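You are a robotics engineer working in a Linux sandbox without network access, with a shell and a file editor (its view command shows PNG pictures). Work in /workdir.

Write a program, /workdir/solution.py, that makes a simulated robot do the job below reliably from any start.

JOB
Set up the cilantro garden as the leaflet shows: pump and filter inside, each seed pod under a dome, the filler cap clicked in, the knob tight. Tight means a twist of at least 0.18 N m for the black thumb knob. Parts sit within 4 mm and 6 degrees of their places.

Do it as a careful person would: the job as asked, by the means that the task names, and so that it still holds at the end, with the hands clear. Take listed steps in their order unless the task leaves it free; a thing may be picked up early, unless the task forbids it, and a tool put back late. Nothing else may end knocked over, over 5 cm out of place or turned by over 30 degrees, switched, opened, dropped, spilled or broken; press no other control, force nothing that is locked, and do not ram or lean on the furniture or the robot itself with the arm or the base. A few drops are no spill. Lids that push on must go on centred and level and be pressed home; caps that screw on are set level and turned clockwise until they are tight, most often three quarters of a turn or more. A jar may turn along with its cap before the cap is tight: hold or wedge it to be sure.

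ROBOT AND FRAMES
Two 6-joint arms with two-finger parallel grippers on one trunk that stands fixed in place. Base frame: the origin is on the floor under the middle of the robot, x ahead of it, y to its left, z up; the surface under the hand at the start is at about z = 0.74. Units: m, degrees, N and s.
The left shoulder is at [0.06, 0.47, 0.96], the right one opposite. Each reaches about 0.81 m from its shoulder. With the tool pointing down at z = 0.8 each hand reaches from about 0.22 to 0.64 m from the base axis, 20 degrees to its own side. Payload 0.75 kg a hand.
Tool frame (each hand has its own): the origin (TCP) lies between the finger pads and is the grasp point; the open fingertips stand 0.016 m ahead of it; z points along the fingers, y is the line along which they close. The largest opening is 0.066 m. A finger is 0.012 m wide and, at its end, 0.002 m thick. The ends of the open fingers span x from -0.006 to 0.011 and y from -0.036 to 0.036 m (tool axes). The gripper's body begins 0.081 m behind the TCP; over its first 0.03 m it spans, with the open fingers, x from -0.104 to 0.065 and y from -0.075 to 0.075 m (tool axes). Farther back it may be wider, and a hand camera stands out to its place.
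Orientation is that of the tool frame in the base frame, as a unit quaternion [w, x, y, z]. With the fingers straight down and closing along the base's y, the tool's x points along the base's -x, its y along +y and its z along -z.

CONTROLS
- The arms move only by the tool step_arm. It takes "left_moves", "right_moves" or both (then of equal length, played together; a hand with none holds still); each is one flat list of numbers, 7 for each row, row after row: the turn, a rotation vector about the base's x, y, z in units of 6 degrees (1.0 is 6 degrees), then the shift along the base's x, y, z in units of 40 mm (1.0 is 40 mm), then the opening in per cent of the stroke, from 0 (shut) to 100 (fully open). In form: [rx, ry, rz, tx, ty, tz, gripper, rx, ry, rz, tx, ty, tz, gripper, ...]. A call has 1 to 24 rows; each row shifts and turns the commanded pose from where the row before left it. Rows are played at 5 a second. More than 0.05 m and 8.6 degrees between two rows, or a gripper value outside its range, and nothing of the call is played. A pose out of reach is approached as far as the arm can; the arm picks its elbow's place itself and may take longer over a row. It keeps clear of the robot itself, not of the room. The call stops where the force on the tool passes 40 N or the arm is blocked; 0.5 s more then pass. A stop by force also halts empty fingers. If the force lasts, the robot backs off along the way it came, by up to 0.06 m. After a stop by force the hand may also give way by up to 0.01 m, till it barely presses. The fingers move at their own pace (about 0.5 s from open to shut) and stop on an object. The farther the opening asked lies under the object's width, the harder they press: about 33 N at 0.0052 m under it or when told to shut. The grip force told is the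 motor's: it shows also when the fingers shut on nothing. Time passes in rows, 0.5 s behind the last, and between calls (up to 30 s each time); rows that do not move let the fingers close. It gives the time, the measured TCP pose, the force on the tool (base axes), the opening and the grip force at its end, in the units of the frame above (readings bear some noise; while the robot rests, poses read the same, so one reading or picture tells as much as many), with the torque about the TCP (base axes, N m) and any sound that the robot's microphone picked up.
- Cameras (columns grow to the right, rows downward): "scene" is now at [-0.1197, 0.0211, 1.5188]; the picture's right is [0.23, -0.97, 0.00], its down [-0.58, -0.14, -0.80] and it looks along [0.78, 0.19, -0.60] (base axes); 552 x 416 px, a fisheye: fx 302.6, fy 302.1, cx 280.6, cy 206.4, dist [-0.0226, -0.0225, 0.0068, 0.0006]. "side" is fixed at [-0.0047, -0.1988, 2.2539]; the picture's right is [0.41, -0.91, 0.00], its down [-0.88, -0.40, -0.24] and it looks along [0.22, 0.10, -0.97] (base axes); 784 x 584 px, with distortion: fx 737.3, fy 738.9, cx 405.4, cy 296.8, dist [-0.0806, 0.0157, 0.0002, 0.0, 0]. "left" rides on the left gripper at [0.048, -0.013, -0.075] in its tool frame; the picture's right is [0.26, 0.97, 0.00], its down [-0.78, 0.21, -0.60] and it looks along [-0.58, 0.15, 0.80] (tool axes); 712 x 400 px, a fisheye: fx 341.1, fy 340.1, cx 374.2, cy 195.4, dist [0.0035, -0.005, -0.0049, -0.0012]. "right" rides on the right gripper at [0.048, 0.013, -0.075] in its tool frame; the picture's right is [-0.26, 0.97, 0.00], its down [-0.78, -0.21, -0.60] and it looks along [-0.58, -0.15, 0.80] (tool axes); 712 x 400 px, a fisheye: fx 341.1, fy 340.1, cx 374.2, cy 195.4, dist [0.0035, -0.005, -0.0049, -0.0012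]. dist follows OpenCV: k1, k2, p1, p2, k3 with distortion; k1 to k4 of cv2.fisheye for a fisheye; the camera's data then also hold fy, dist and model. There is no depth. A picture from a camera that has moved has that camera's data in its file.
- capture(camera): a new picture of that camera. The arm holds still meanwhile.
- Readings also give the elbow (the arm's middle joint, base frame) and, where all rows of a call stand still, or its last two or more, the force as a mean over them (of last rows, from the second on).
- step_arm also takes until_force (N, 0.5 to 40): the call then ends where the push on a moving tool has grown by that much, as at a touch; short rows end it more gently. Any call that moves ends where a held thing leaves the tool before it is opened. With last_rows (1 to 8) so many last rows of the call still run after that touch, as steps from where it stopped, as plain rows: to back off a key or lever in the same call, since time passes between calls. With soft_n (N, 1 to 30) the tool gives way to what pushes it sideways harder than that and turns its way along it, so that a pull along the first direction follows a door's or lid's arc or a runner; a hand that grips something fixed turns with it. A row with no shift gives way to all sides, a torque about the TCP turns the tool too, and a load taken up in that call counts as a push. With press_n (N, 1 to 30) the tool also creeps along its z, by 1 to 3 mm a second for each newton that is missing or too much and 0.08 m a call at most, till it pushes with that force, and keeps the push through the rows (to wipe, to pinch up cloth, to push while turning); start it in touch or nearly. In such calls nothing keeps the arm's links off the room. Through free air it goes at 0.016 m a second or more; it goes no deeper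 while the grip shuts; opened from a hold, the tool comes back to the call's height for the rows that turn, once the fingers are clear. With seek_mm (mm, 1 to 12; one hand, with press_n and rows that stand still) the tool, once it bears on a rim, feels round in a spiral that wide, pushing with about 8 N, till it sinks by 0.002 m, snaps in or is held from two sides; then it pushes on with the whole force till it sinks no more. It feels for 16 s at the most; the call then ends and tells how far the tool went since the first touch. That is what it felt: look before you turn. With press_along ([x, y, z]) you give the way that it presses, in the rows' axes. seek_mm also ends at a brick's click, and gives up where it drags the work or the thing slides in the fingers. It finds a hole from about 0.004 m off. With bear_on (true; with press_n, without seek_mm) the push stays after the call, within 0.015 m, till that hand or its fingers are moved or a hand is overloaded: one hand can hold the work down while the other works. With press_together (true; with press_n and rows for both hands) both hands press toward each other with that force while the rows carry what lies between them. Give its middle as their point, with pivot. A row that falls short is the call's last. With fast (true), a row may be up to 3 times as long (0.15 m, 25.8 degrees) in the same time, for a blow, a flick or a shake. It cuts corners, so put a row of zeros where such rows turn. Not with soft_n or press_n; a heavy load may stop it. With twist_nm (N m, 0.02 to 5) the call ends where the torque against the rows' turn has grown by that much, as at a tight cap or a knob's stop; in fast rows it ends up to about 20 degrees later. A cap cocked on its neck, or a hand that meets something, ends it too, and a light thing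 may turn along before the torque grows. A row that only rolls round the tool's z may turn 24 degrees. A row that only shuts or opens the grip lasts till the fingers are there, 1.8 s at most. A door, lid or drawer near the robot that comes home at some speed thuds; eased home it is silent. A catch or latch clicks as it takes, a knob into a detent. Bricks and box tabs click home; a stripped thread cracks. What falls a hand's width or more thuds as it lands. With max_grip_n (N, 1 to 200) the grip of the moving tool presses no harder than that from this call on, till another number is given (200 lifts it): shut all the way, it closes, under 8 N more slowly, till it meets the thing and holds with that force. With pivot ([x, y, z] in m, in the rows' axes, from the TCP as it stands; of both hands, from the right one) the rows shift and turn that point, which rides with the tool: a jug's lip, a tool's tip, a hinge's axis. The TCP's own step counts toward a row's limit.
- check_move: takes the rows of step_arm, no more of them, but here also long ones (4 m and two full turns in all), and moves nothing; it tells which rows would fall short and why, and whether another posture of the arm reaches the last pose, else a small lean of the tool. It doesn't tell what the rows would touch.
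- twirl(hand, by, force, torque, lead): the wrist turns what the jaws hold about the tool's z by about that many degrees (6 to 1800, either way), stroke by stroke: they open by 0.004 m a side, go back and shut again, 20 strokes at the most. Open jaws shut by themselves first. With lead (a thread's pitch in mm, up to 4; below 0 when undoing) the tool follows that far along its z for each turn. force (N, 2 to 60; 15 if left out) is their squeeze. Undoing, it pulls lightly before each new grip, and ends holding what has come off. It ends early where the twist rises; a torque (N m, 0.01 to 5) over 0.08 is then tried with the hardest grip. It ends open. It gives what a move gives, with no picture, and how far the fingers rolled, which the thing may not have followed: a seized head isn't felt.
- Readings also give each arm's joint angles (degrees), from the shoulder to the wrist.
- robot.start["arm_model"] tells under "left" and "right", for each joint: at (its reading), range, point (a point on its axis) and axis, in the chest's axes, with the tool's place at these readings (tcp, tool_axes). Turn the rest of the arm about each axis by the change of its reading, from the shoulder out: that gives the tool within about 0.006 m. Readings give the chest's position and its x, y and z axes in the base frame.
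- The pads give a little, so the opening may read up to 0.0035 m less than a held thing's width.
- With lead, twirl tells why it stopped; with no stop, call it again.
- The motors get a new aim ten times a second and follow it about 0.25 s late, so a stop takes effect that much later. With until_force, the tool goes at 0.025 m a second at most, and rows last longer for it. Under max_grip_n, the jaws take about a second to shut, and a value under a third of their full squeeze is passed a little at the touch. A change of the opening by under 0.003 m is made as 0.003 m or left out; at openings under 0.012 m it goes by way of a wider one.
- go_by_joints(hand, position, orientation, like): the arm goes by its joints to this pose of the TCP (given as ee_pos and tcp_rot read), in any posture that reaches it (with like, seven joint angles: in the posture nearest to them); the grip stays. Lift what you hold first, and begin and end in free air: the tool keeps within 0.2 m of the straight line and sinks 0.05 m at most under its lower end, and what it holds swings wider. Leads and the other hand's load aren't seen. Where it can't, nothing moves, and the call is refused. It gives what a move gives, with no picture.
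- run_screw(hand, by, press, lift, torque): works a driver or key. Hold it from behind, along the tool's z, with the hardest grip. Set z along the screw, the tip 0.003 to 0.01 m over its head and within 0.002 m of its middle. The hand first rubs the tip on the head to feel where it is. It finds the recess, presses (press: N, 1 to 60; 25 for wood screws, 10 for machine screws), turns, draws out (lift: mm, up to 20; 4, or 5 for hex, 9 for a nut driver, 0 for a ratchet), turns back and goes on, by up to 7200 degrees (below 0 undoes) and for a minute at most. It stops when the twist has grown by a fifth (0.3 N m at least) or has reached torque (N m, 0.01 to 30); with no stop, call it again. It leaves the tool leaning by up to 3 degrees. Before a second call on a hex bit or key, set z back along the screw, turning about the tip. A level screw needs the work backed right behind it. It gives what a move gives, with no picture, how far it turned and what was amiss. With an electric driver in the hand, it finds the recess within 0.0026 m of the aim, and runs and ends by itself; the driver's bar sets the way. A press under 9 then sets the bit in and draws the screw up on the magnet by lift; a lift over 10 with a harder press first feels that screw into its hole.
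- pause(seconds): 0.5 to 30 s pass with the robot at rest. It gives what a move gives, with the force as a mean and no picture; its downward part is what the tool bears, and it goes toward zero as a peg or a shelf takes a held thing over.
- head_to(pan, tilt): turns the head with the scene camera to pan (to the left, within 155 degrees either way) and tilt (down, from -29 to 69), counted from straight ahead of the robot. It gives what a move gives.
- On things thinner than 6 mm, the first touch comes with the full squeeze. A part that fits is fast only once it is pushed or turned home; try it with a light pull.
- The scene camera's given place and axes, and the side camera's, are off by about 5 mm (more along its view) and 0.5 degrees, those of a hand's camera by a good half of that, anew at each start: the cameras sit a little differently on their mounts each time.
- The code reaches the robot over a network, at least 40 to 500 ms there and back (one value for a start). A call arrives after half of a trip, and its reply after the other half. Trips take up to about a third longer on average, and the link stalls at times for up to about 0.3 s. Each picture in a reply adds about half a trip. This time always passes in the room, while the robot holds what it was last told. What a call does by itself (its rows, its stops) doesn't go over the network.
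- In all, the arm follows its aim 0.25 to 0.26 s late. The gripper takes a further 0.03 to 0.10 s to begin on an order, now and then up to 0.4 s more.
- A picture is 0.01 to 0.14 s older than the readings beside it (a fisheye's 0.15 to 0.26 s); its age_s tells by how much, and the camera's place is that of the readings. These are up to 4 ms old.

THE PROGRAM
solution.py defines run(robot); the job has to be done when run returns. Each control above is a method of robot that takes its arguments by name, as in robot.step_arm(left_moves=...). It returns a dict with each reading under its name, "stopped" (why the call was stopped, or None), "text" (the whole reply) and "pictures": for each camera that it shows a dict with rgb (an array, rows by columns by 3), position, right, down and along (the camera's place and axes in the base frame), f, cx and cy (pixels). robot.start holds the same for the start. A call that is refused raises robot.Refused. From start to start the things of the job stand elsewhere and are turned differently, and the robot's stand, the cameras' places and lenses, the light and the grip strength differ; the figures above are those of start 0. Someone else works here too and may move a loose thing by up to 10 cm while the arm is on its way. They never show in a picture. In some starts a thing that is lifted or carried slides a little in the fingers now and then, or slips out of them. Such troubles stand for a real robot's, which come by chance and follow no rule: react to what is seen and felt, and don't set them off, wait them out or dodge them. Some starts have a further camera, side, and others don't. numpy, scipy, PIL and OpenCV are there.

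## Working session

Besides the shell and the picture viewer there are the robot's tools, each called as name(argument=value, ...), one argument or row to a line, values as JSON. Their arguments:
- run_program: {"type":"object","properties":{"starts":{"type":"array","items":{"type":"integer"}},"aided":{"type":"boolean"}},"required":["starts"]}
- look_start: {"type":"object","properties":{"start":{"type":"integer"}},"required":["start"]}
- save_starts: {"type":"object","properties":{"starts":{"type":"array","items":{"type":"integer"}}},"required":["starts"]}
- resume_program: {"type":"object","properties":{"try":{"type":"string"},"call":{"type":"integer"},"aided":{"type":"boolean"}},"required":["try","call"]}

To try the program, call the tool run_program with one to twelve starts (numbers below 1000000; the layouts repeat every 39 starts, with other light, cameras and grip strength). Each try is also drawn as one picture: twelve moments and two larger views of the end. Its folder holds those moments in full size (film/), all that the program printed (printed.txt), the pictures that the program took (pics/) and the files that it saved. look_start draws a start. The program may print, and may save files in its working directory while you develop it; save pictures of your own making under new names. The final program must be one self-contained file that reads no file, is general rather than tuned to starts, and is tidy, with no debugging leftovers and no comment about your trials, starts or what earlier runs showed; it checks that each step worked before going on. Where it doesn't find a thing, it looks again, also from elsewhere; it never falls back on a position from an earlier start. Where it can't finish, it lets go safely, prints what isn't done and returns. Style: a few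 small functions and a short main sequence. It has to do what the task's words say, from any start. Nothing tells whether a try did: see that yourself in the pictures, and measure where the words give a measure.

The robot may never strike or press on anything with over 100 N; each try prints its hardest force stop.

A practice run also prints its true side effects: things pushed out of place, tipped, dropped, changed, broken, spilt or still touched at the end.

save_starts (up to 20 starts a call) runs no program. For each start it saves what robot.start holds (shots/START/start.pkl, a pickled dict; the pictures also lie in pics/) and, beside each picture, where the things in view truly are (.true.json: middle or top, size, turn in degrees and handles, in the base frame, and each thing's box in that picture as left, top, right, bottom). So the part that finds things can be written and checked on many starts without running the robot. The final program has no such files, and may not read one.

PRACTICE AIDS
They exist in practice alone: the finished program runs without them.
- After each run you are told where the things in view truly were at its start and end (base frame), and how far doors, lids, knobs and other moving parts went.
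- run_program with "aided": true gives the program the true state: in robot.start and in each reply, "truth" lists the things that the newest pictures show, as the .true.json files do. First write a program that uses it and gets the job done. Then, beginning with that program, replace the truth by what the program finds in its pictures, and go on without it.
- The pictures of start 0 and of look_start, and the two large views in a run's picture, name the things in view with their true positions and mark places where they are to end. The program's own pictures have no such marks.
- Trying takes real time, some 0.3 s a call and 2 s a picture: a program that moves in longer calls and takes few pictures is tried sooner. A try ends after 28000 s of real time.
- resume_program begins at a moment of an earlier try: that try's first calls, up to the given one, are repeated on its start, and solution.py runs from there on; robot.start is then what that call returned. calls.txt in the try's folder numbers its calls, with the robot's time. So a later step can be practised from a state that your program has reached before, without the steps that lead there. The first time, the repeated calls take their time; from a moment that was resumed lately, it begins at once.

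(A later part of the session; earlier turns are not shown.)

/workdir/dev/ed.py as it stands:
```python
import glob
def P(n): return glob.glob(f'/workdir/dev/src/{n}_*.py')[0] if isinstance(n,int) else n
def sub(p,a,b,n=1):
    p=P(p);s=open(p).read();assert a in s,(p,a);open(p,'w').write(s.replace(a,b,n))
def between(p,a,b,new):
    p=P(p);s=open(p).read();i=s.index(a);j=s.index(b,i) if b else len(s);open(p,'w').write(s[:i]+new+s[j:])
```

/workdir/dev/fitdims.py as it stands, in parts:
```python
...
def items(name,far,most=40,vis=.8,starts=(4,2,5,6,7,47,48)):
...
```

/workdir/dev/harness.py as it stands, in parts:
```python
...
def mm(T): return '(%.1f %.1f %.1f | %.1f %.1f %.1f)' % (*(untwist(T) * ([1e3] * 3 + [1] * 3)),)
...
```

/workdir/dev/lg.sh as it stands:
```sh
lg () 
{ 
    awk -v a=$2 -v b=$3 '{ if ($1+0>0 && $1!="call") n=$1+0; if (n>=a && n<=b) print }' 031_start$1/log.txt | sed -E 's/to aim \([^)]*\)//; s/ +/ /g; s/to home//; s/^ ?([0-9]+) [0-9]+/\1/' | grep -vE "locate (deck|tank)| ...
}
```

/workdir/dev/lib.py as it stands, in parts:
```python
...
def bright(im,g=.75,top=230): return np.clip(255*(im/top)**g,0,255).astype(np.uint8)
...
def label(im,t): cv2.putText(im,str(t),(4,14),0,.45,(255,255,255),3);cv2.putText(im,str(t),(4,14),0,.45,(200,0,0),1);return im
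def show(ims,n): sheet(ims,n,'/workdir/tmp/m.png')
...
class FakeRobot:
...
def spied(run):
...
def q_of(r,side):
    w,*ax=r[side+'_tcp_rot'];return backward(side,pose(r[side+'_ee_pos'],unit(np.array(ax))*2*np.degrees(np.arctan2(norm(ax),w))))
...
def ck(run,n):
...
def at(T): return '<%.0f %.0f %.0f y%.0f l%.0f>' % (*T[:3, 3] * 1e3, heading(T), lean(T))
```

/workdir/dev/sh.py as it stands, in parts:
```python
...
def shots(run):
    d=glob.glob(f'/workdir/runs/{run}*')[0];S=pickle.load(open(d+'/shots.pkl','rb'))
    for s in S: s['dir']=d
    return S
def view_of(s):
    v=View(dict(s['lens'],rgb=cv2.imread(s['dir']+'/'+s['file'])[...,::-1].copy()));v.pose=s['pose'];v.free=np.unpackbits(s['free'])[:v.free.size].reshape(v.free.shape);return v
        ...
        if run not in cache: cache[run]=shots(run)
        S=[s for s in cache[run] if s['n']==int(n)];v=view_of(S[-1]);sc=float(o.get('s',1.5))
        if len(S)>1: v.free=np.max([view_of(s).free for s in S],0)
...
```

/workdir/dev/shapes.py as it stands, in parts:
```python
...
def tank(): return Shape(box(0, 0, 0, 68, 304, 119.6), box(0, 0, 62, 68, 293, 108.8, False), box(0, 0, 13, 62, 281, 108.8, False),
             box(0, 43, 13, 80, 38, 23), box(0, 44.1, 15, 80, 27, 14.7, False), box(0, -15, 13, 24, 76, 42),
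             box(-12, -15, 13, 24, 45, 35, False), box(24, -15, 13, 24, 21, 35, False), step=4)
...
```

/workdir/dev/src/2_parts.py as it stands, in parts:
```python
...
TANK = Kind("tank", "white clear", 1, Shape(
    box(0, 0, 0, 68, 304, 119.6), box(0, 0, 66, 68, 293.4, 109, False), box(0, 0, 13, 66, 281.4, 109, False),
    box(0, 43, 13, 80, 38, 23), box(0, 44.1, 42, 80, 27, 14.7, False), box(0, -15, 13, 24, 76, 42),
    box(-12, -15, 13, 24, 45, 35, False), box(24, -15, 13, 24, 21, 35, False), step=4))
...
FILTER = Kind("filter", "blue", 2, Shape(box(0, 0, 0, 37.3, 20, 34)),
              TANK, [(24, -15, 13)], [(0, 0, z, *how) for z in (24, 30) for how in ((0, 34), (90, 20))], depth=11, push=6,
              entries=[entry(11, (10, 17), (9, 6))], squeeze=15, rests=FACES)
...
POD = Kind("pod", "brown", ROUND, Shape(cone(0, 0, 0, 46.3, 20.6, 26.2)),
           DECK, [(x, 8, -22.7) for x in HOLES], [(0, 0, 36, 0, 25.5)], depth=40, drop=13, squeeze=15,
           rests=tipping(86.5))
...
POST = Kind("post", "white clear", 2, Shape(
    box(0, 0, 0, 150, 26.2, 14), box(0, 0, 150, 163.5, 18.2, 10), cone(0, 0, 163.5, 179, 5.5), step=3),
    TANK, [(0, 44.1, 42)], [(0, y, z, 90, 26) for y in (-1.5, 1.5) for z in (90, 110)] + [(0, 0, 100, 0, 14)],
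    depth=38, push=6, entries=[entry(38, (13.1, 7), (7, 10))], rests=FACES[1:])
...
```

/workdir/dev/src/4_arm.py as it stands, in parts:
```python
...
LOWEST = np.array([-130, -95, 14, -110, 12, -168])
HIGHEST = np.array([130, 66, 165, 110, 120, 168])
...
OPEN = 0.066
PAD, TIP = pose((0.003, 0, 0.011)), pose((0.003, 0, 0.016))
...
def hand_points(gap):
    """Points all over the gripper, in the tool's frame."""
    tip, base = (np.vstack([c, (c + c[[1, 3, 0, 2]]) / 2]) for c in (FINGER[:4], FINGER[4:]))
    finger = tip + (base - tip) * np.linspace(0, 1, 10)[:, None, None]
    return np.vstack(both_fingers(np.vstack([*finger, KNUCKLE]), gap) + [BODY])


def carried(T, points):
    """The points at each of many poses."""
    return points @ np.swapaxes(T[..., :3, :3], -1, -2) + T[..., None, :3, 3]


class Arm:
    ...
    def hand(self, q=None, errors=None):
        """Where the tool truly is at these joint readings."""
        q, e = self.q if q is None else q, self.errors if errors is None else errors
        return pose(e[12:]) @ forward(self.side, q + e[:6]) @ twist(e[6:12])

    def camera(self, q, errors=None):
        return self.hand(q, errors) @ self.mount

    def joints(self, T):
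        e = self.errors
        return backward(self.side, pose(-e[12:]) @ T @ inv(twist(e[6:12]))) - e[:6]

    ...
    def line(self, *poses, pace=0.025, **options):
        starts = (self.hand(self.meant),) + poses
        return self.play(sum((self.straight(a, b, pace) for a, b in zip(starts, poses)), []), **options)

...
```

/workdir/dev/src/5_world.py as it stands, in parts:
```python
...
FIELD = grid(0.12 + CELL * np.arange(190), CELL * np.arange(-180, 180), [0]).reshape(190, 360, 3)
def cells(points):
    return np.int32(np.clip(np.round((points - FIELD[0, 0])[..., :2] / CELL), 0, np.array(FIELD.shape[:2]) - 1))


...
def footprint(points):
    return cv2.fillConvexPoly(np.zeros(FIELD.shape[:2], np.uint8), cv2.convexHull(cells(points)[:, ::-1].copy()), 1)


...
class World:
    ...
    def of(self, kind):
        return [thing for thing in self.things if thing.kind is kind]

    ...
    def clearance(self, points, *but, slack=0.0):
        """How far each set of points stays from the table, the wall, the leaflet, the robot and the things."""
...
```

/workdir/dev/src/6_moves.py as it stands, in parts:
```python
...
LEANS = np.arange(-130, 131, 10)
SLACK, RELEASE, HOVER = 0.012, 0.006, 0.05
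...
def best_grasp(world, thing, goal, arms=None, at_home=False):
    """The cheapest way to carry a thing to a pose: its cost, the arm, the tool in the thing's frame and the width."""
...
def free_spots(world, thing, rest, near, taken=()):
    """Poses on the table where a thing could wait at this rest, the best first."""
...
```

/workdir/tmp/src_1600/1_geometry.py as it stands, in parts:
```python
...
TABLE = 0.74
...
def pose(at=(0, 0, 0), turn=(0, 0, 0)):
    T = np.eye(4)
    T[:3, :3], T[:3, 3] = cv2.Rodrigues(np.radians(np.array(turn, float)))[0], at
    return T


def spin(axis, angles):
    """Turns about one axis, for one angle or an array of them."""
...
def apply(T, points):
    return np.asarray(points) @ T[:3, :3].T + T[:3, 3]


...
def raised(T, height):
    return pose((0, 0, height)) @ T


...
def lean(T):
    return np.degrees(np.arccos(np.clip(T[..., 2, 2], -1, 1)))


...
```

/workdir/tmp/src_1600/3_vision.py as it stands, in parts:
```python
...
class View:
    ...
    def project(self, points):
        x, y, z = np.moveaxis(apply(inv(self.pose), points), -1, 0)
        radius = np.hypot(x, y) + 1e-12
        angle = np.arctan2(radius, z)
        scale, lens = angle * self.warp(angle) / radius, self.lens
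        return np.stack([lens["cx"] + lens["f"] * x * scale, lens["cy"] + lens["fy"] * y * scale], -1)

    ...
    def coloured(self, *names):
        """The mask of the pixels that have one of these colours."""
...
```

View /workdir/tmp/m.png

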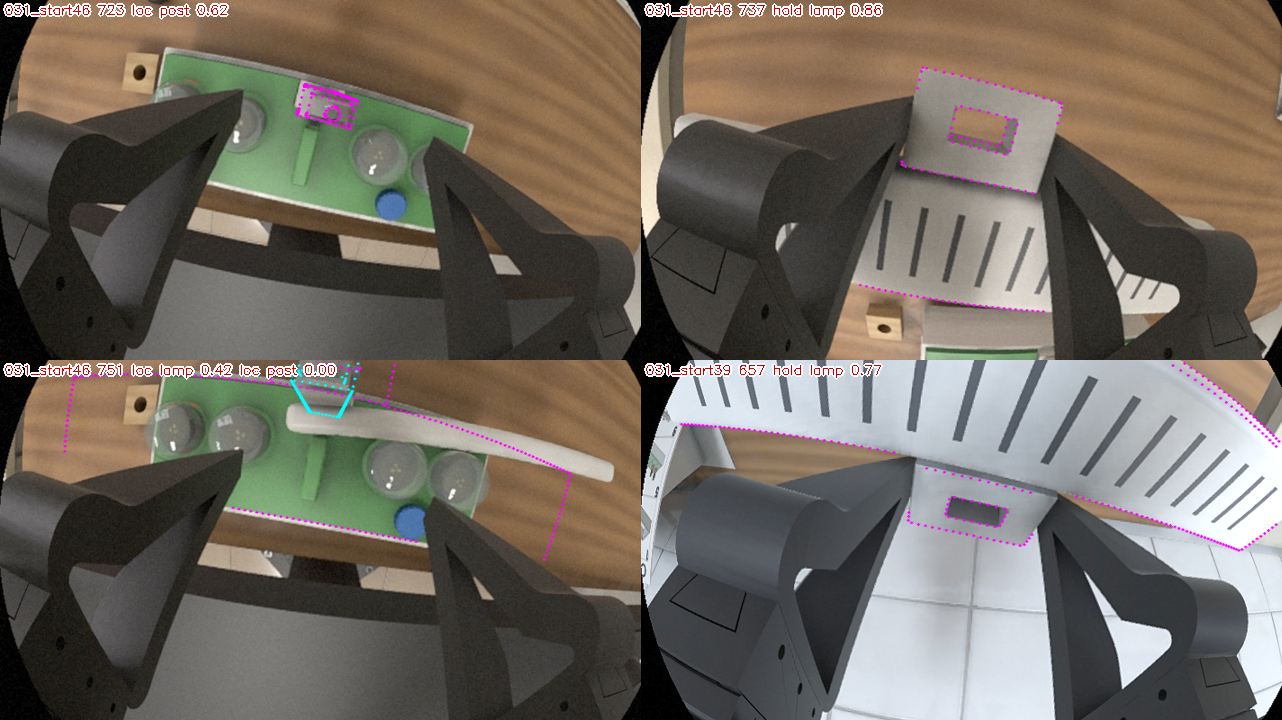

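```bash
cd /workdir/dev; . ~/.env; . lg.sh; cd ../runs; lg 87 633 730 120 | grep -v step | head -24; echo; lg 45 626 760 120| grep -E "knob|turn|fine|call" | cut -c1-105 | tail -14; for s in 41 43 44 49 86; do lg $s 600 900 100 | grep -E "in knob|fine" | tr '\n' ' '; echo; done; cd ../dev;  python sh.py 031_start87 636 031_start44:622 031_start49:607 031_start41:674 s=1.5 k=4 c=330x400
```

```text
636 locate lamp share 0.40 [-0.7 0.7 -0.2 | 0.4 -1.2 -0.4]
Trouble: the lamp is not where it was
648 map 22 things
648 plan knob <303 346 740 y-2 l0> cost 2.7 ('left', '<303 345 760 y58 l180>', 0.03)
652 locate lamp share 0.60 [-4.9 -0.4 0.2 | 0.3 -2.9 -1.2]
655 locate knob share 0.87 [0.3 0.0 -0.5 | -0.0 -0.0 0.0]
660 grip knob left gap 29.0 grip 31.3 [-0.2 0.3 -0.3 | -0.1 0.1 -0.0]
665 hold knob share 0.74 [-0.3 -0.5 -0.1 | -0.6 0.7 0.0]
666 locate lamp share 0.67 [-5.4 -0.3 -0.4 | 0.2 -3.1 -1.1]
666 recall [-0.6 0.1 -0.6 | -0.1 -0.2 0.2]
668 over knob  (-0.6 -1.0 18.3 | 0.1 0.1 -0.2) gap 29.0 F [ 4.3 -6.2 0.5] 
669 in knob  (-0.4 -1.4 13.4 | -0.8 -1.3 0.3) gap 29.0 F [ 1.93 -2.37 9.63] 
671 turn 59 <355 38 979 y-26 l179> gap 29.0 tz 0.05 [ 1.4 -2.2 -0.3]
680 turn 353 <355 41 975 y-26 l179> gap 0.0 tz 0.04 [-1.3 3.8 -1.4]
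691 turn 646 <355 40 975 y-25 l178> gap 0.0 tz 0.01 [ 0.1 0.6 -0.5]
698 turn 940 <355 40 979 y-26 l178> gap 0.0 tz 0.03 [-1.2 2.1 -0.7]
705 turn 1234 <353 39 978 y-26 l178> gap 0.0 tz 0.06 [-0.9 0.7 -1. ]
713 turn 1529 <354 41 972 y-26 l179> gap 0.0 tz 0.06 [-4.3 7.1 -2. ]
720 turn 1823 <352 38 975 y-26 l178> gap 0.0 tz 0.03 [-3.8 3.8 -0.9]
729 turn 2118 <352 39 969 y-26 l178> gap 0.0 tz 0.04 [-1.9 1. -0.9]

675 turn 1614 <256 25 967 y-37 l178> gap 27.2 tz 0.11 [ 0.1 -0.4 1.4]
682 turn 1908 <256 27 966 y-37 l179> gap 27.4 tz 0.06 [ 0.3 -1.1 0.8]
689 turn 2203 <256 26 966 y-37 l178> gap 27.5 tz 0.13 [-0.7 0.5 0.3]
 call 695 step_arm ['stopped in row 18 (left hand): the torque grew by the amount asked; the commanded po
695 turn 2319 <252 28 968 y141 l179> gap 28.3 tz -0.16 [-0.1 1.3 1.8]
704 fine -123 <251 26 965 y-126 l179> gap 27.4 tz 0.20 [-1.2 1.2 6.3]
 call 705 step_arm ['stopped in row 12 (left hand): the held thing left the tool; the commanded pose is n
705 turn 2400 <237 28 963 y151 l180> gap 0.0 tz -0.02 [-1.9 1.5 2.3]
711 fine -123 <248 28 968 y-127 l178> gap 28.3 tz 0.26 [ 4.1 -2.7 3.8]
 call 712 step_arm ['stopped in row 17 (left hand): the held thing left the tool; the commanded pose is n
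712 turn 2518 <242 34 964 y116 l179> gap 0.0 tz -0.00 [0.4 3.4 0.9]
 call 718 step_arm ['stopped in row 16 (left hand): the held thing left the tool; the commanded pose is n
718 fine -125 <259 38 969 y-123 l176> gap 0.0 tz 0.01 [ 1.1 -0.5 0.7]
END call 725 clock 1287 real time 3210 cpu 111
679 in knob  (0.3 0.1 5.2 | -0.3 -0.5 -0.2) gap 26.9 F [-0.73 1.63 13.1 ]  750 fine -135 <267 34 966 y-109 l178> gap 27.3 tz 0.15 [ 0.5 -1. 2. ] 
761 in knob  (-0.4 1.3 6.0 | -0.3 -0.8 -0.0) gap 27.0 F [ 2.94 -3.62 5.73]  832 fine -138 <359 34 969 y-95 l178> gap 28.1 tz -0.04 [ 1.7 -4.6 4.8] 
639 in knob  (1.5 0.4 5.9 | -0.1 -0.7 -0.3) gap 27.3 F [ 1.13 -1.9 2.97]  718 fine -122 <360 22 973 y-115 l178> gap 28.8 tz 0.34 [ 2.1 -0.6 7. ] 
610 in knob  (0.1 -0.9 4.7 | -0.4 -0.6 -0.2) gap 28.5 F [-0.03 -1.09 13.45]  673 fine -134 <273 34 967 y-110 l178> gap 29.0 tz -0.05 [ 0.4 -2. -0.3] 
674 in knob  (1.4 0.5 5.7 | 0.2 -1.0 0.0) gap 28.4 F [ 0.38 -0.09 12.95]  742 fine -136 <397 101 967 y-94 l178> gap 28.6 tz 0.12 [-1.4 0.7 1.4] Traceback (most recent call last):
  File "/workdir/dev/sh.py", line 16, in <module>
    if len(S)>1: v.free=np.max([view_of(s).free for s in S],0)
                        ~~~~~~^^^^^^^^^^^^^^^^^^^^^^^^^^^^^^^^
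    return _wrapreduction(a, np.maximum, 'max', axis, None, out,
                          keepdims=keepdims, initial=initial, where=where)
    return ufunc.reduce(obj, axis, dtype, out, **passkwargs)
           ~~~~~~~~~~~~^^^^^^^^^^^^^^^^^^^^^^^^^^^^^^^^^^^^^
ValueError: setting an array element with a sequence. The requested array has an inhomogeneous shape after 1 dimensions. The detected shape was (3,) + inhomogeneous part.
```

View /workdir/tmp/m.png

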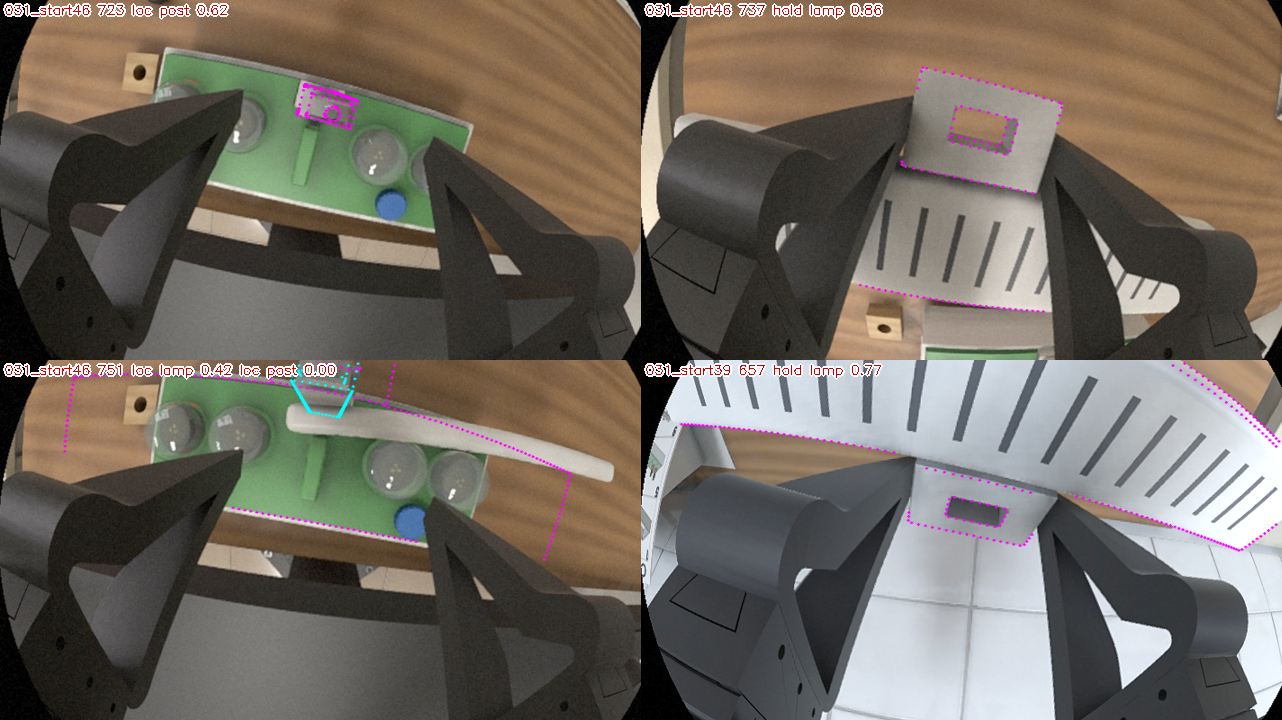

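```bash
cd /workdir/dev; . ~/.env; python - <<'E'
from ed import *
sub('sh.py',"S=[s for s in cache[run] if s['n']==int(n)];v=","S=[s for s in cache[run] if s['file']=='v%04d.jpg'%int(n)];v=")
E
python sh.py 031_start87 636 652 665 031_start44:622 031_start49:606 031_start41:673 s=1.0 k=3 c=440x330 raw=1
```

```text
(no output)
```

View /workdir/tmp/m.png

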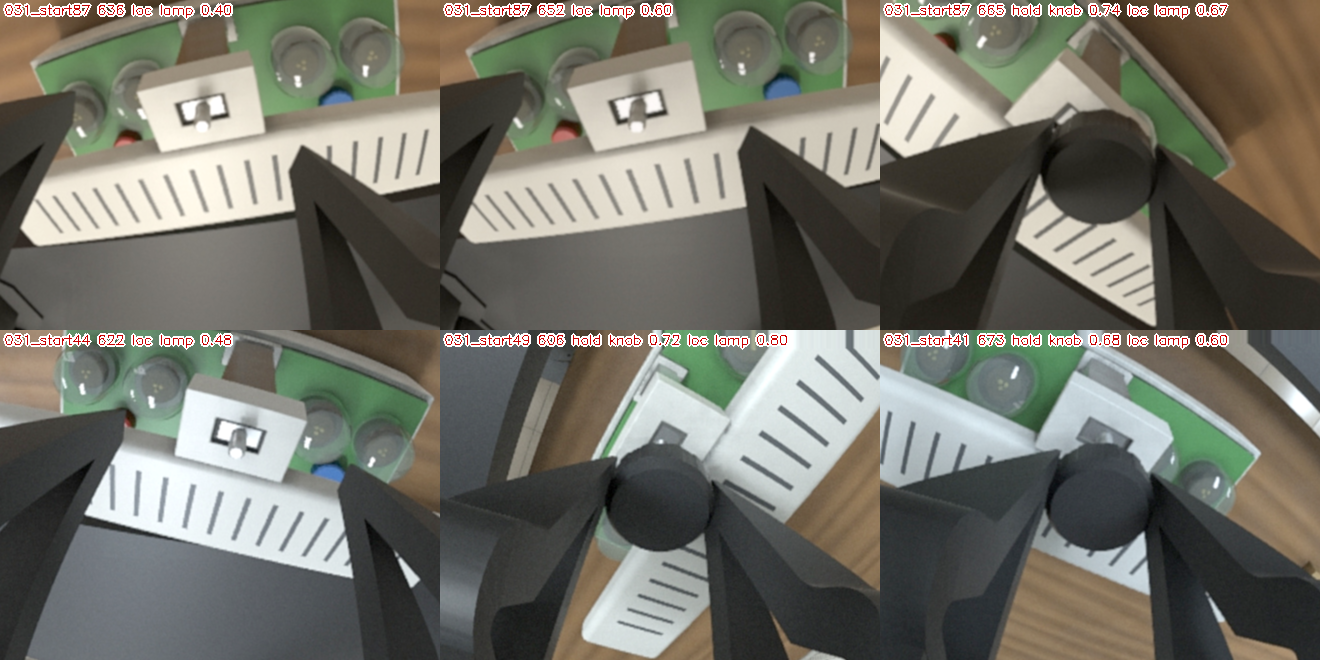

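```bash
cd /workdir/dev; . ~/.env; python - <<'E'
from sh import *
for st in (39,41,43,44,45,49,86):
    S=shots(f'031_start{st}');out=[]
    for s in S:
        t=[t for t in (s['truth'] or []) if 'tank' in t['name']]
        if t and s['tag']=='view':
            x=(tuple(t[0]['centre'][:2]),t[0]['yaw'])
            if not out or out[-1][1]!=x: out.append((s['n'],x))
    print(st,out[-4:])
R=spied('031_start45')
for n in range(690,719):
    r=R[n];print(n,r['head'].split()[4:],r.get('left_torque'),r.get('left_force'),r['left_joint angles'][-1],r.get('left_finger_gap')) if n in(695,703,704,705,710,711,712,718) else 0
E
```

```text
39 [(4, ((0.57, 0.008), 179.0)), (143, ((0.422, 0.047), -162.0)), (157, ((0.296, 0.028), -99.0)), (170, ((0.308, 0.031), -92.0))]
41 [(4, ((0.59, 0.084), 97.0)), (194, ((0.427, 0.117), 122.0)), (207, ((0.312, 0.039), 91.0))]
43 [(4, ((0.468, 0.085), -95.0)), (123, ((0.35, 0.053), -82.0)), (136, ((0.318, 0.03), -90.0)), (838, ((0.318, 0.031), -90.0))]
44 [(4, ((0.584, 0.098), -142.0)), (126, ((0.36, 0.078), -126.0)), (139, ((0.309, 0.024), -96.0))]
45 [(4, ((0.613, 0.088), 87.0)), (139, ((0.461, 0.137), 130.0)), (153, ((0.302, 0.035), 90.0)), (724, ((0.297, 0.026), 95.0))]
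49 [(4, ((0.535, 0.086), -8.0)), (107, ((0.387, 0.036), 48.0)), (120, ((0.314, 0.029), 88.0))]
86 [(4, ((0.45, 0.036), -92.0)), (100, ((0.319, 0.028), -86.0)), (613, ((0.36, 0.077), -55.0))]
695 ['step_arm', "{'left_moves':", '24,', "'twist_nm':", '0.15}'] [-0.02, 0.04, -0.16] [-0.1, 1.3, 1.8] 28.9 0.0283
703 ['step_arm', "{'left_moves':", '1}'] [0.11, 0.15, -0.04] [0.5, -1.2, 6.5] 145.7 0.0286
704 ['step_arm', "{'left_moves':", '17,', "'twist_nm':", '0.3}'] [-0.05, 0.07, 0.2] [-1.2, 1.2, 6.3] 122.6 0.0274
705 ['step_arm', "{'left_moves':", '24,', "'twist_nm':", '0.15}'] [-0.04, -0.09, -0.02] [-1.9, 1.5, 2.3] 40.5 0.0
710 ['step_arm', "{'left_moves':", '1}'] [0.04, 0.06, -0.03] [2.6, -0.8, 2.1] 145.6 0.0291
711 ['step_arm', "{'left_moves':", '17,', "'twist_nm':", '0.3}'] [0.05, 0.1, 0.26] [4.1, -2.7, 3.8] 122.6 0.0283
712 ['step_arm', "{'left_moves':", '24,', "'twist_nm':", '0.15}'] [-0.07, -0.02, 0.0] [0.4, 3.4, 0.9] 4.8 0.0
718 ['step_arm', "{'left_moves':", '17,', "'twist_nm':", '0.3}'] [0.0, -0.01, 0.01] [1.1, -0.5, 0.7] 124.7 0.0
```

```bash
cd /workdir/runs; grep -c crack 031*/spy.txt | tr '\n' ' '; echo; for s in 39 40 41 42 43 44 45 46 49 50 86 87; do grep -m1 " grip .*\(pump\|deck\)" 031_start$s/log.txt | awk '{printf "%s ", $9}'; done; echo; . ../dev/lg.sh; for s in 40 42 50; do ls 031_start$s/ck* | tail -2 | tr '\n' ' '; done; echo; lg 46 400 520 90 | grep -vE "step|map|over|in pod|hold|seat"; cd ../dev; . ~/.env; python - <<'E'
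from lib import *
import glob
ims=[]
for st in (40,42,50,46):
    n=int(sorted(glob.glob(f'/workdir/runs/031_start{st}/ck*'))[-1 if st!=46 else 11][-8:-4]);w=ck(f'031_start{st}',n)
    im=np.zeros(FIELD.shape[:2]+(3,),np.uint8)+60;im[w.wood>0]=(170,130,90);im[w.room<=0]=(200,40,40)
    for t in w.things: im[footprint(apply(t.pose,t.shape.points))>0]={'pod':(60,30,0),'post':(255,255,0),'filter':(0,0,255),'deck':(0,160,0),'dome':(200,220,255),'basket':(0,0,0)}.get(t.kind.name,(230,230,230))
    ims.append(label(cv2.resize(im[::-1,::-1],None,fx=1.7,fy=1.7,interpolation=cv2.INTER_NEAREST),st))
show(ims,2)
E
```

```text
031_start39/spy.txt:0 031_start40/spy.txt:0 031_start41/spy.txt:0 031_start42/spy.txt:0 031_start43/spy.txt:0 031_start44/spy.txt:0 031_start45/spy.txt:0 031_start46/spy.txt:0 031_start49/spy.txt:0 031_start50/spy.txt:0 031_start86/spy.txt:0 031_start87/spy.txt:0 
29.9 33.3 33.0 32.7 30.0 21.6 24.6 21.0 32.8 32.7 32.8 31.3 
031_start40/ck0449.bin 031_start40/ck0460.bin 031_start42/ck0684.bin 031_start42/ck0695.bin 031_start50/ck0241.bin 031_start50/ck0252.bin 
402 locate pod share 1.00 [1.3 -1.2 0.2 | 0.4 0.3 -0.0]
402 plan pod <585 -623 750 y33 l86> cost 1000.0 None
Trouble: there is no way to move the pod
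414 found pod <616 -659 750 y-139 l86> 0.26
414 plan pod <615 -660 750 y-142 l86> cost 7.9 ('right', '<589 -627 762 y128 l134>', 0.025
417 locate pod share 0.40 [-2.2 2.8 -0.9 | -0.0 -0.0 -1.3]
Trouble: the pod is not where it was
428 found pod <586 -624 750 y38 l86> 0.28
428 plan pod <587 -623 750 y33 l86> cost 1000.0 None
Trouble: there is no way to move the pod
439 found pod <587 -623 750 y38 l86> 0.29
439 plan pod <588 -622 750 y35 l86> cost 1000.0 None
Trouble: there is no way to move the pod
450 found pod <586 -624 750 y37 l86> 0.32
450 plan pod <587 -623 750 y31 l86> cost 1000.0 None
Trouble: there is no way to move the pod
461 found pod <586 -624 750 y37 l86> 0.31
461 plan pod <587 -622 750 y32 l86> cost 1000.0 None
461 aside pod <587 -622 750 y32 l86> <436 -137 750 y180 l86> right
464 locate pod share 0.42 [-0.9 1.1 0.1 | 0.0 0.0 -1.5]
Trouble: the pod is not where it was
475 found pod <586 -623 750 y36 l86> 0.34
475 plan pod <587 -622 750 y31 l86> cost 1000.0 None
475 aside pod <587 -622 750 y31 l86> <436 -137 750 y180 l86> right
478 locate pod share 0.52 [1.0 2.0 0.1 | -0.0 -0.0 -2.9]
484 grip pod right gap 24.2 grip 12.5 [-0.1 -0.3 -0.6 | 0.2 -0.3 -0.9]
498 plan pod <436 -136 750 y179 l86> cost 1000.0 None
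498 aside pod <436 -136 750 y179 l86> <436 -87 750 y0 l86> right
502 locate pod share 0.59 [-0.5 0.3 0.4 | -0.0 0.0 -0.2]
506 grip pod right gap 23.9 grip 13.8 [0.2 0.6 -0.2 | -0.2 0.3 0.0]
518 plan pod <435 -86 750 y-1 l86> cost 7.7 ('right', '<435 -128 762 y-91 l134>', 0.0255)
```

View /workdir/tmp/m.png

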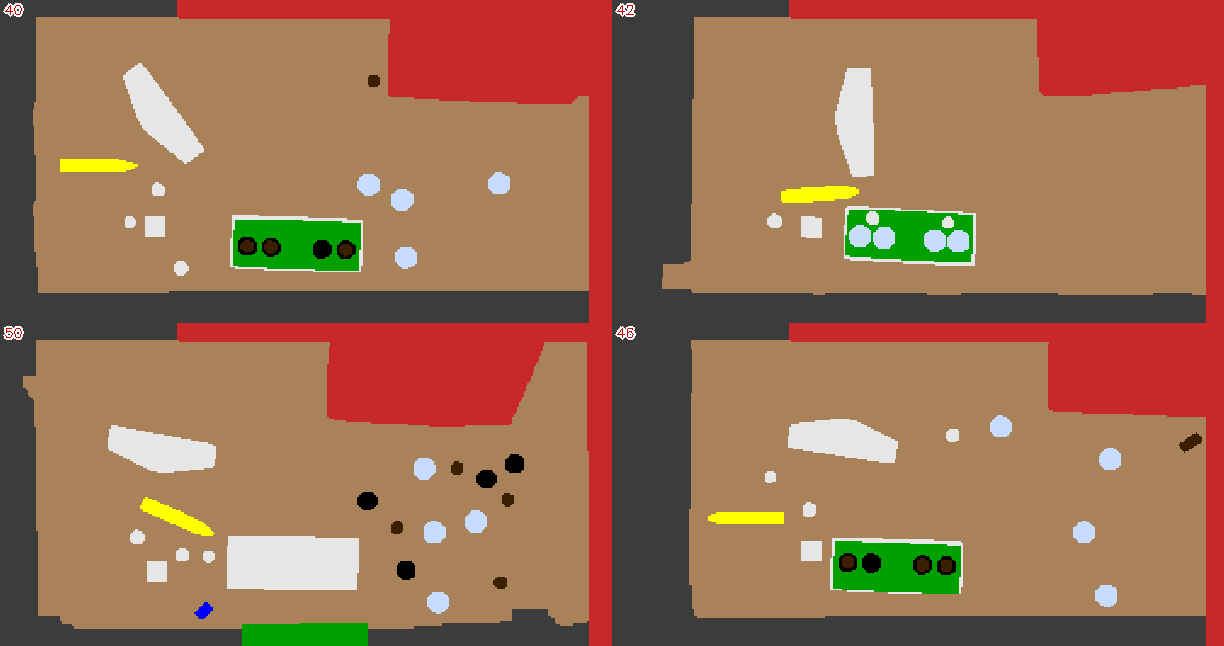

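```bash
cd /workdir/dev; . ~/.env; . lg.sh; cd ../runs; lg 46 372 398 100 | grep -E "plan|pod|Trouble" | head -12; cd ../dev; cat > why.py <<'E'
from lib import *
def why(w,th):
    rows=[]
    for arm,(grip,width) in itertools.product(w.arms,th.kind.grips):
        tools=th.pose@th.kind.turns[:,None]@grip@spin(1,180-LEANS)@inv(PAD)
        T=tools.reshape(-1,4,4);q=arm.joints(T);m=np.minimum(q-LOWEST,HIGHEST-q);q2=arm.joints(raised(T,.04));m2=np.minimum(q2-LOWEST,HIGHEST-q2).min(1)
        pts=hand_points(min(OPEN,width+SLACK));c=w.clearance(carried(T,np.vstack([pts,pts[::3]-[0,0,.03]])))
        for i in range(len(T)):
            if lean(T[i])>105: rows.append((min(m[i].min()-3,m2[i]-3,(c[i]-.001)*1000),arm.side,at(T[i]),'w%.0f'%(width*1e3),'joint',m[i].argmin(),'%.0f up %.0f'%(m[i].min(),m2[i]),'clear %.1f'%(c[i]*1e3)))
    for r in sorted(rows,key=lambda r:-r[0])[:4]: print('  ','%.1f'%r[0],*r[1:])
if __name__=='__main__':
  for st,n,k in ((40,460,POD),(42,695,POST),(50,252,FILTER)):
    w=ck(f'031_start{st}',n);th=[t for t in w.of(k) if t.home is None][0];print(st,at(th.pose));why(w,th)
E
python why.py
```

```text
379 found pod <585 -624 750 y40 l86> 0.27
379 step ===== pod cpu 82
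379 plan pod <620 -449 740 y-1 l0> cost 5.0 ('right', '<614 -447 785 y-16 l160>', 0.0255)
382 locate pod share 1.00 [-0.2 0.1 -0.2 | 0.0 -0.0 -0.0]
387 grip pod right gap 24.4 grip 12.7 [-0.1 0.7 1.2 | 0.2 -0.2 -0.6]
391 hold pod share 0.80 [1.0 0.4 1.4 | 0.3 -0.5 0.0]
395 over pod  (1.6 0.3 45.1 | 0.3 -0.3 0.0) gap 24.4 F [ 2. 3.9 -1.5] 
397 in pod  (-2.2 -0.5 11.5 | -0.3 0.1 0.2) gap 24.2 F [0.04 0.01 5.4 ] 
40 <688 -159 740 y-1 l0>
   -8.1 right <680 -157 784 y164 l120> w26 joint 1 -5 up 0 clear -1.0
   -8.5 right <678 -156 781 y-16 l130> w26 joint 1 -5 up -1 clear -3.4
   -8.9 right <681 -157 785 y164 l130> w26 joint 1 -6 up -1 clear -5.0
   -10.0 right <683 -159 786 y179 l140> w26 joint 1 -0 up 4 clear -9.0
42 <416 318 747 y4 l90>
   2.3 left <422 224 759 y94 l170> w26 joint 1 26 up 31 clear 3.3
   2.3 left <422 234 759 y-86 l170> w26 joint 4 25 up 31 clear 3.3
   2.3 left <423 214 759 y-86 l170> w26 joint 4 26 up 32 clear 3.3
   2.0 left <422 226 760 y94 l180> w26 joint 1 30 up 35 clear 3.0
50 <201 240 740 y46 l0>
   -6.2 left <209 233 769 y136 l130> w20 joint 1 22 up 28 clear -5.2
   -6.6 left <207 246 772 y46 l120> w34 joint 5 -1 up 5 clear -5.6
   -6.8 left <209 233 775 y136 l130> w20 joint 1 23 up 28 clear -5.8
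   -7.8 left <208 247 777 y46 l110> w34 joint 5 -5 up 0 clear -5.8
```

```bash
cd /workdir/dev; . ~/.env; for s in 40 50; do grep -A1 surveyed ../runs/031_start$s/log.txt | tail -1 | grep -oE "(pod|filter)<[^>]*>" | tr '\n' ' '; echo; done; grep -E "Trouble|found" ../runs/031_start40/log.txt | head -3;  python - <<'E'
from lib import *
m=FakeRobot.start['arm_model']['right']
print([j['range'] for j in (m['joints'] if isinstance(m,dict) and 'joints' in m else m)])
w=ck('031_start42',695);th=w.of(POST)[0];tank=w.of(TANK)[0];goal=tank.pose@POST.homes[0]
print('direct',best_grasp(w,th,goal,at_home=True)[0],'self',best_grasp(w,th,th.pose)[0])
for rest in POST.rests[:2]:
    sp=list(itertools.islice(free_spots(w,th,rest,goal[:3,3]),60));print(len(sp),sorted({tuple((apply(T,POST.shape.middle)[:2]*1e3).round()) for T in sp})[:9])
    print([int(best_grasp(w,th,T)[0]) for T in sp[:24]])
E
```

```text
filter<327 273 740 y24 l0> pod<504 -113 740 y-0 l0> pod<527 -296 740 y-1 l0> pod<688 -160 740 y-0 l0> pod<465 -287 740 y0 l0> 
filter<202 241 740 y43 l0> pod<462 -476 740 y-0 l0> pod<537 -357 740 y-0 l0> pod<398 -215 740 y1 l0> pod<268 -458 740 y-1 l0> 
  48    70 found   gauge <369 435 740 y-0 l0> 0.23
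Trouble: there is no way to move the pod
 405   729 found   pod <689 -158 740 y-0 l0> 0.48Traceback (most recent call last):
  File "<stdin>", line 3, in <module>
TypeError: string indices must be integers, not 'str'
```

```bash
cd /workdir/dev; . ~/.env; python - <<'E'
from lib import *
m=FakeRobot.start['arm_model']['right']
print({k:(v if k=='range' else '') for k,v in m.items()})
w=ck('031_start42',695);th=w.of(POST)[0];tank=w.of(TANK)[0];goal=tank.pose@POST.homes[0]
print('direct',best_grasp(w,th,goal,at_home=True)[0],'self',best_grasp(w,th,th.pose)[0])
for rest in POST.rests[:2]:
    sp=list(itertools.islice(free_spots(w,th,rest,goal[:3,3]),60));print(len(sp),sorted({tuple(map(int,apply(T,POST.shape.middle)[:2]*1e3)) for T in sp})[:9])
    print([int(best_grasp(w,th,T)[0]) for T in sp[:24]])
E
grep -E "Trouble|aside|plan +post" ../runs/031_start42/log.txt | tail -12 | cut -c1-110 | uniq | head -5
```

```text
{'at': '', 'range': [[-175.0, 175.0], [-104.0, 70.0], [0.0, 0.0], [2.0, 178.0], [-175.0, 175.0], [-105.0, 126.0], [-175.0, 175.0]], 'point': '', 'axis': '', 'slides': '', 'tcp': '', 'tool_axes': ''}
direct 1000.0 self 2.208216202451132
60 [(356, -276), (360, -316), (396, -272), (400, -312), (436, -276), (464, -244), (499, -204), (500, -204), (508, -244)]
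[1000, 1000, 1000, 1000, 1000, 1000, 1000, 1000, 1000, 1000, 1000, 1000, 1000, 1000, 1000, 1000, 1000, 1000, 1000, 1000, 1000, 1000, 1000, 1000]
60 [(356, -276), (360, -316), (396, -272), (400, -312), (436, -276), (464, -244), (499, -204), (500, -204), (508, -244)]
[1000, 1000, 1000, 1000, 1000, 1000, 1000, 1000, 1000, 1000, 1000, 1000, 1000, 1000, 1000, 1000, 1000, 1000, 1000, 1000, 1000, 1000, 1000, 1000]
 640  1295 plan    post <416 318 747 y4 l90> cost 1000.0 None
Trouble: there is no way to move the post
 651  1327 plan    post <416 318 747 y4 l90> cost 1000.0 None
Trouble: there is no way to move the post
 662  1361 plan    post <415 318 747 y4 l90> cost 1000.0 None
```

```bash
cd /workdir/dev; . ~/.env; python - <<'E'
from lib import *
w=ck('031_start40',460);th=[t for t in w.of(POD) if t.home is None][0];arm=w.arms[1];grip,width=POD.grips[0];pts=hand_points(width+SLACK)
print(arm.errors[:6].round(1))
for yaw in (0,15,30,45):
  for ln in (20,30,40,50):
    T=pose(th.pose[:3,3])@spin(2,yaw)@grip@spin(1,180-ln)@inv(PAD);q=arm.joints(T);P=apply(T,pts);i,j=cells(P).T
    print(yaw,ln,q.round(0),'err %.0f'%(1e3*norm((arm.hand(q)-T)[:3,3])),'room %.0f z %.0f'%(w.room[i,j].min()*1e3,P[:,2].min()*1e3-740))
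E
python sh.py 031_start40 $(ls ../runs/031_start40/v04*.jpg | sed -n '3p' | grep -oE "[0-9]{4}" | tail -1) 4 s=0.9 raw=1
```

```text
[-0.7 -0.5 -0.   2.5  0.1  0.9]
0 20 [ 30.  78.  11. -13.  74.  30.] err 33 room -4 z 29
0 30 [ 31.  79.  11. -19.  65.  33.] err 4 room -4 z 29
0 40 [ 33.  66.  42. -34.  42.  49.] err 0 room -4 z 28
0 50 [ 34.  62.  54. -58.  31.  73.] err 0 room -4 z 28
15 20 [28. 78. 11. -7. 72. 12.] err 27 room -4 z 29
15 30 [ 29.  71.  28. -11.  53.  16.] err 0 room -4 z 29
15 40 [ 30.  62.  51. -21.  30.  26.] err 0 room -4 z 28
15 50 [ 30.  59.  62. -51.  15.  56.] err 0 room -4 z 28
30 20 [27. 78. 11. -1. 71. -5.] err 25 room -4 z 29
30 30 [27. 70. 30.  0. 51. -6.] err 0 room -4 z 29
30 40 [ 26.  61.  52.   4.  27. -10.] err 0 room -4 z 28
30 50 [ 26.  58.  64.  20.   9. -26.] err 0 room -4 z 28
45 20 [ 25.  78.  11.   5.  73. -23.] err 29 room -4 z 29
45 30 [ 24.  74.  21.  10.  57. -27.] err 0 room -4 z 29
45 40 [ 23.  63.  48.  23.  35. -41.] err 0 room -4 z 28
45 50 [ 22.  60.  59.  52.  22. -69.] err 0 room -4 z 28
```

View /workdir/tmp/m.png

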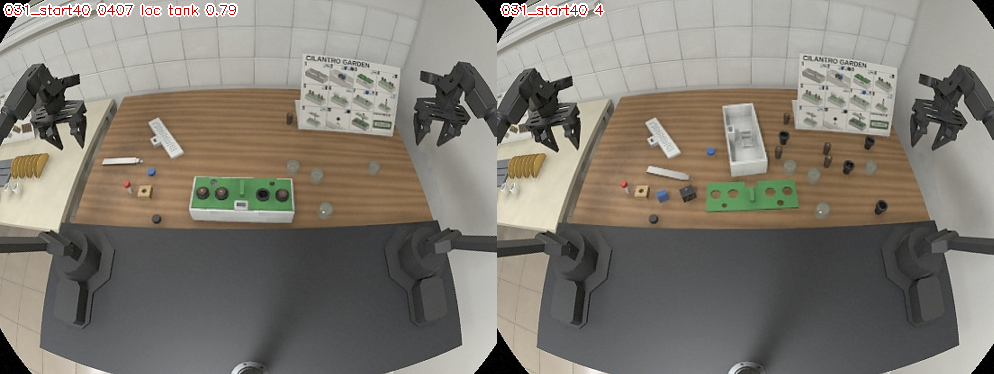

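```bash
cd /workdir/dev; . ~/.env; python - <<'E'
from sh import *
from scipy.optimize import least_squares
ims=[]
for st in (40,42,50,46):
    s=shots(f'031_start{st}')[0];v=view_of(s);w=ck(f'031_start{st}',48);v.pose=w.head.camera(v.pose)
    m=v.coloured('white','clear','dark','green','blue','red').copy()
    im=cv2.resize(bright(v.rgb),None,fx=3,fy=3,interpolation=cv2.INTER_CUBIC)[120:520,800:1440].copy()
    for y in np.arange(0,640,50): cv2.putText(im,str(y+800),(y,12),0,.35,(255,0,0));cv2.line(im,(y,0),(y,5),(255,0,0))
    for y in np.arange(30,400,50): cv2.putText(im,str(y+120),(0,y),0,.35,(255,0,0))
    c=cv2.findContours(np.uint8((w.room<=0)&(FIELD[...,1]>-0.62)&(FIELD[...,0]<0.8)),cv2.RETR_EXTERNAL,cv2.CHAIN_APPROX_NONE)[0]
    P=FIELD[np.vstack(c)[:,0,1],np.vstack(c)[:,0,0]]+[0,0,TABLE]
    front=P[P[:,0]<P[:,0].min()+0.03]
    for u in (v.project(P)+.5)*3-[800,120]: cv2.circle(im,tuple(map(int,u)),1,(255,0,255),-1)
    corner=front[front[:,1].argmax()]*[0,1,1]+[np.median(front[front[:,1]>front[:,1].max()-.03][:,0]),0,0]
    for t,col in ((0,(255,0,0)),(20,(0,200,0)),(35,(0,0,255))):
        for u in (v.project(corner+np.linspace(0,.2,11)[:,None]*[np.tan(np.radians(t)),0,1])+.5)*3-[800,120]: cv2.circle(im,tuple(map(int,u)),2,col,-1)
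    ims.append(im)
show(ims[:4],2)
E
```

```text
(no output)
```

View /workdir/tmp/m.png

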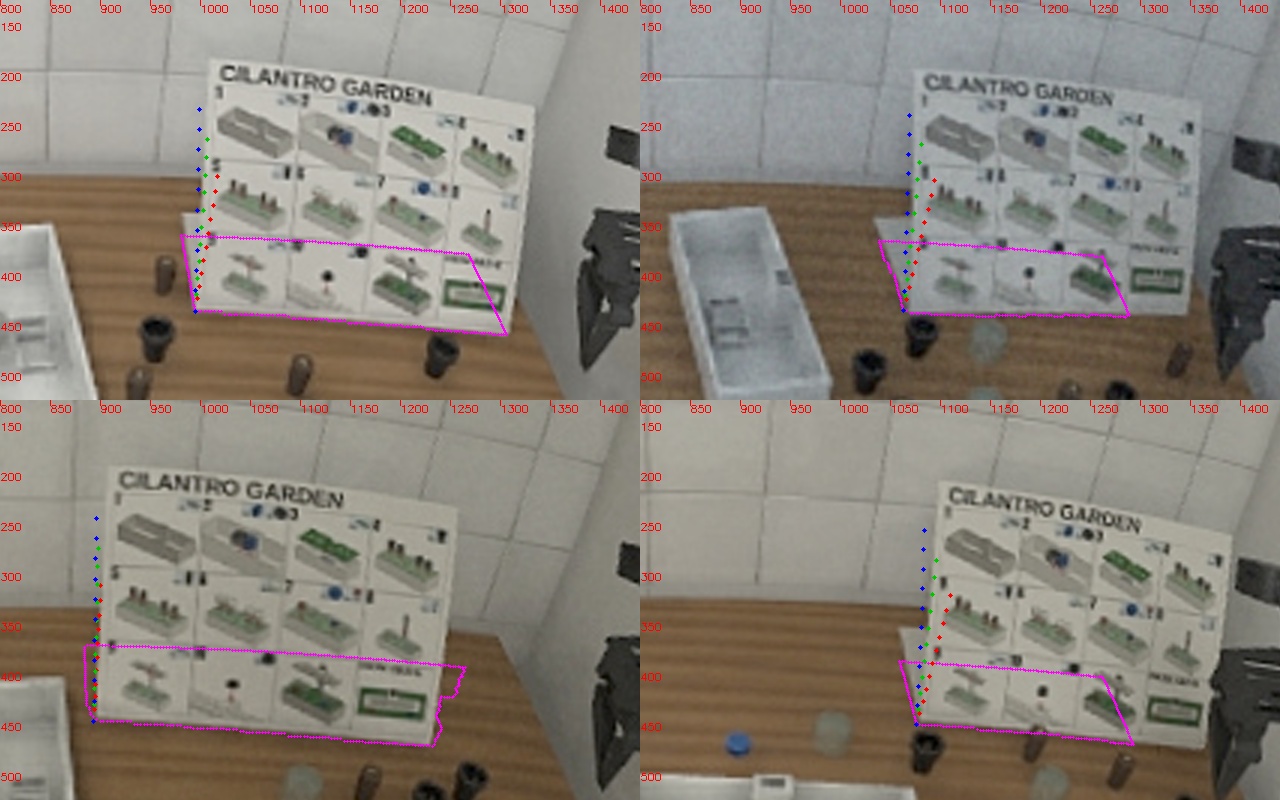

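```bash
cd /workdir/runs; . ../dev/lg.sh; lg 46 352 378 130 | grep -vE "step|map|over|in pod|hold|seat" | tail -6; grep -h " route " 031*/log.txt | awk '$9<0.008' | cut -c1-70 | sort -k9 -n | head -8; grep -c "out of reach" 031*/log.txt | cut -d: -f2 | tr '\n' ' '; echo; awk '/^36[0-9] /{h=$0; getline; print h}' 031_start46/spy.txt | cut -c1-100; cat > ../dev/tries.py <<'E'
import re,glob,sys,collections
C=collections.defaultdict(lambda:[0,0])
for f in sorted(sum((glob.glob(f'/workdir/runs/{p}*/log.txt') for p in sys.argv[1:]),[])):
    for blk in open(f).read().split('=====')[1:]:
        k=blk.split()[0];n=len(re.findall(r' over +%s '%k,blk))
        if n: C[k][0]+=1;C[k][1]+=n-1
print({k:v for k,v in C.items()})
E
. ~/.env; python ../dev/tries.py 031
```

```text
355 locate pod share 0.95 [-1.4 1.9 0.6 | 1.8 0.8 -0.1]
355 plan pod <581 -558 740 y0 l0> cost 2.7 ('right', '<578 -555 786 y-45 l170>', 0.0255)
359 locate pod share 0.94 [0.1 -0.3 -0.1 | 0.0 0.0 0.0]
366 grip pod right gap 0.0 grip 3.2 [0.5 -1.2 1.4 | -0.5 -0.1 -0.2]
Trouble: the fingers missed the pod
 610  1108 route   rise 0.24 bow 0.12 clear -0.013 beyond 6
 611  1112 route   rise 0.24 bow 0.12 clear -0.008 beyond 6
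 428   702 route   rise 0.24 bow 0.12 clear -0.004 beyond 7
 450   756 route   rise 0.24 bow 0.12 clear -0.002 beyond 7
 439   729 route   rise 0.24 bow 0.12 clear -0.001 beyond 6
 419   683 route   rise 0.24 bow 0.12 clear 0.006 beyond 3
 405   651 route   rise 0.24 bow 0.12 clear 0.007 beyond 2
 430   712 route   rise 0.24 bow 0.12 clear 0.007 beyond 2
1 0 0 0 1 1 0 1 0 0 2 0 
360 571.0 real 1.8 step_arm {'right_moves': 3}
361 572.0 real 1.4 step_arm {'right_moves': 1}
362 573.5 real 2.0 step_arm {'right_moves': 4}
363 574.3 real 1.1 step_arm {'right_moves': 1}
364 575.2 real 1.2 step_arm {'right_moves': 1}
365 576.1 real 0.8 step_arm {'right_moves': 1}
366 577.9 real 1.6 step_arm {'right_moves': 1, 'max_grip_n': 15}
367 578.9 real 1.2 step_arm {'right_moves': 1}
368 580.2 real 1.5 step_arm {'right_moves': 3}
369 585.0 real 6.0 step_arm {'right_moves': 21}
{'pump': [12, 2], 'filter': [11, 0], 'deck': [11, 0], 'basket': [44, 0], 'pod': [43, 2], 'dome': [45, 22], 'gauge': [10, 4], 'cap': [10, 3], 'post': [9, 1], 'lamp': [11, 10], 'knob': [8, 0]}
```

```bash
cd /workdir/dev; . ~/.env; python - <<'E'
from sh import *
R=spied('031_start46');w=ck('031_start46',355);arm=w.arms[1]
for n in range(357,368):
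    r=R[n];print(n,mm(arm.hand(q_of(r,'right')))[:22],r.get('right_force'),r.get('right_finger_gap'),r.get('heard',''))
for s in shots('031_start46'):
    if 350<s['n']<380 and s['tag']=='view': print(s['n'],[(t['centre'],t.get('tilt')) for t in s['truth'] if 'pod' in t['name'] and t['centre'][1]<-0.5])
E
```

```text
357 (570.2 -545.4 845.1 |  [5.3, 0.0, -1.8] 0.066 
358 (569.8 -545.5 845.0 |  [5.0, -0.1, -1.0] 0.066 Traceback (most recent call last):
  File "<stdin>", line 4, in <module>
  File "/workdir/dev/lib.py", line 44, in q_of
    w,*ax=r[side+'_tcp_rot'];return backward(side,pose(r[side+'_ee_pos'],unit(np.array(ax))*2*np.degrees(np.arctan2(norm(ax),w))))
          ~^^^^^^^^^^^^^^^^^
KeyError: 'right_tcp_rot'
```

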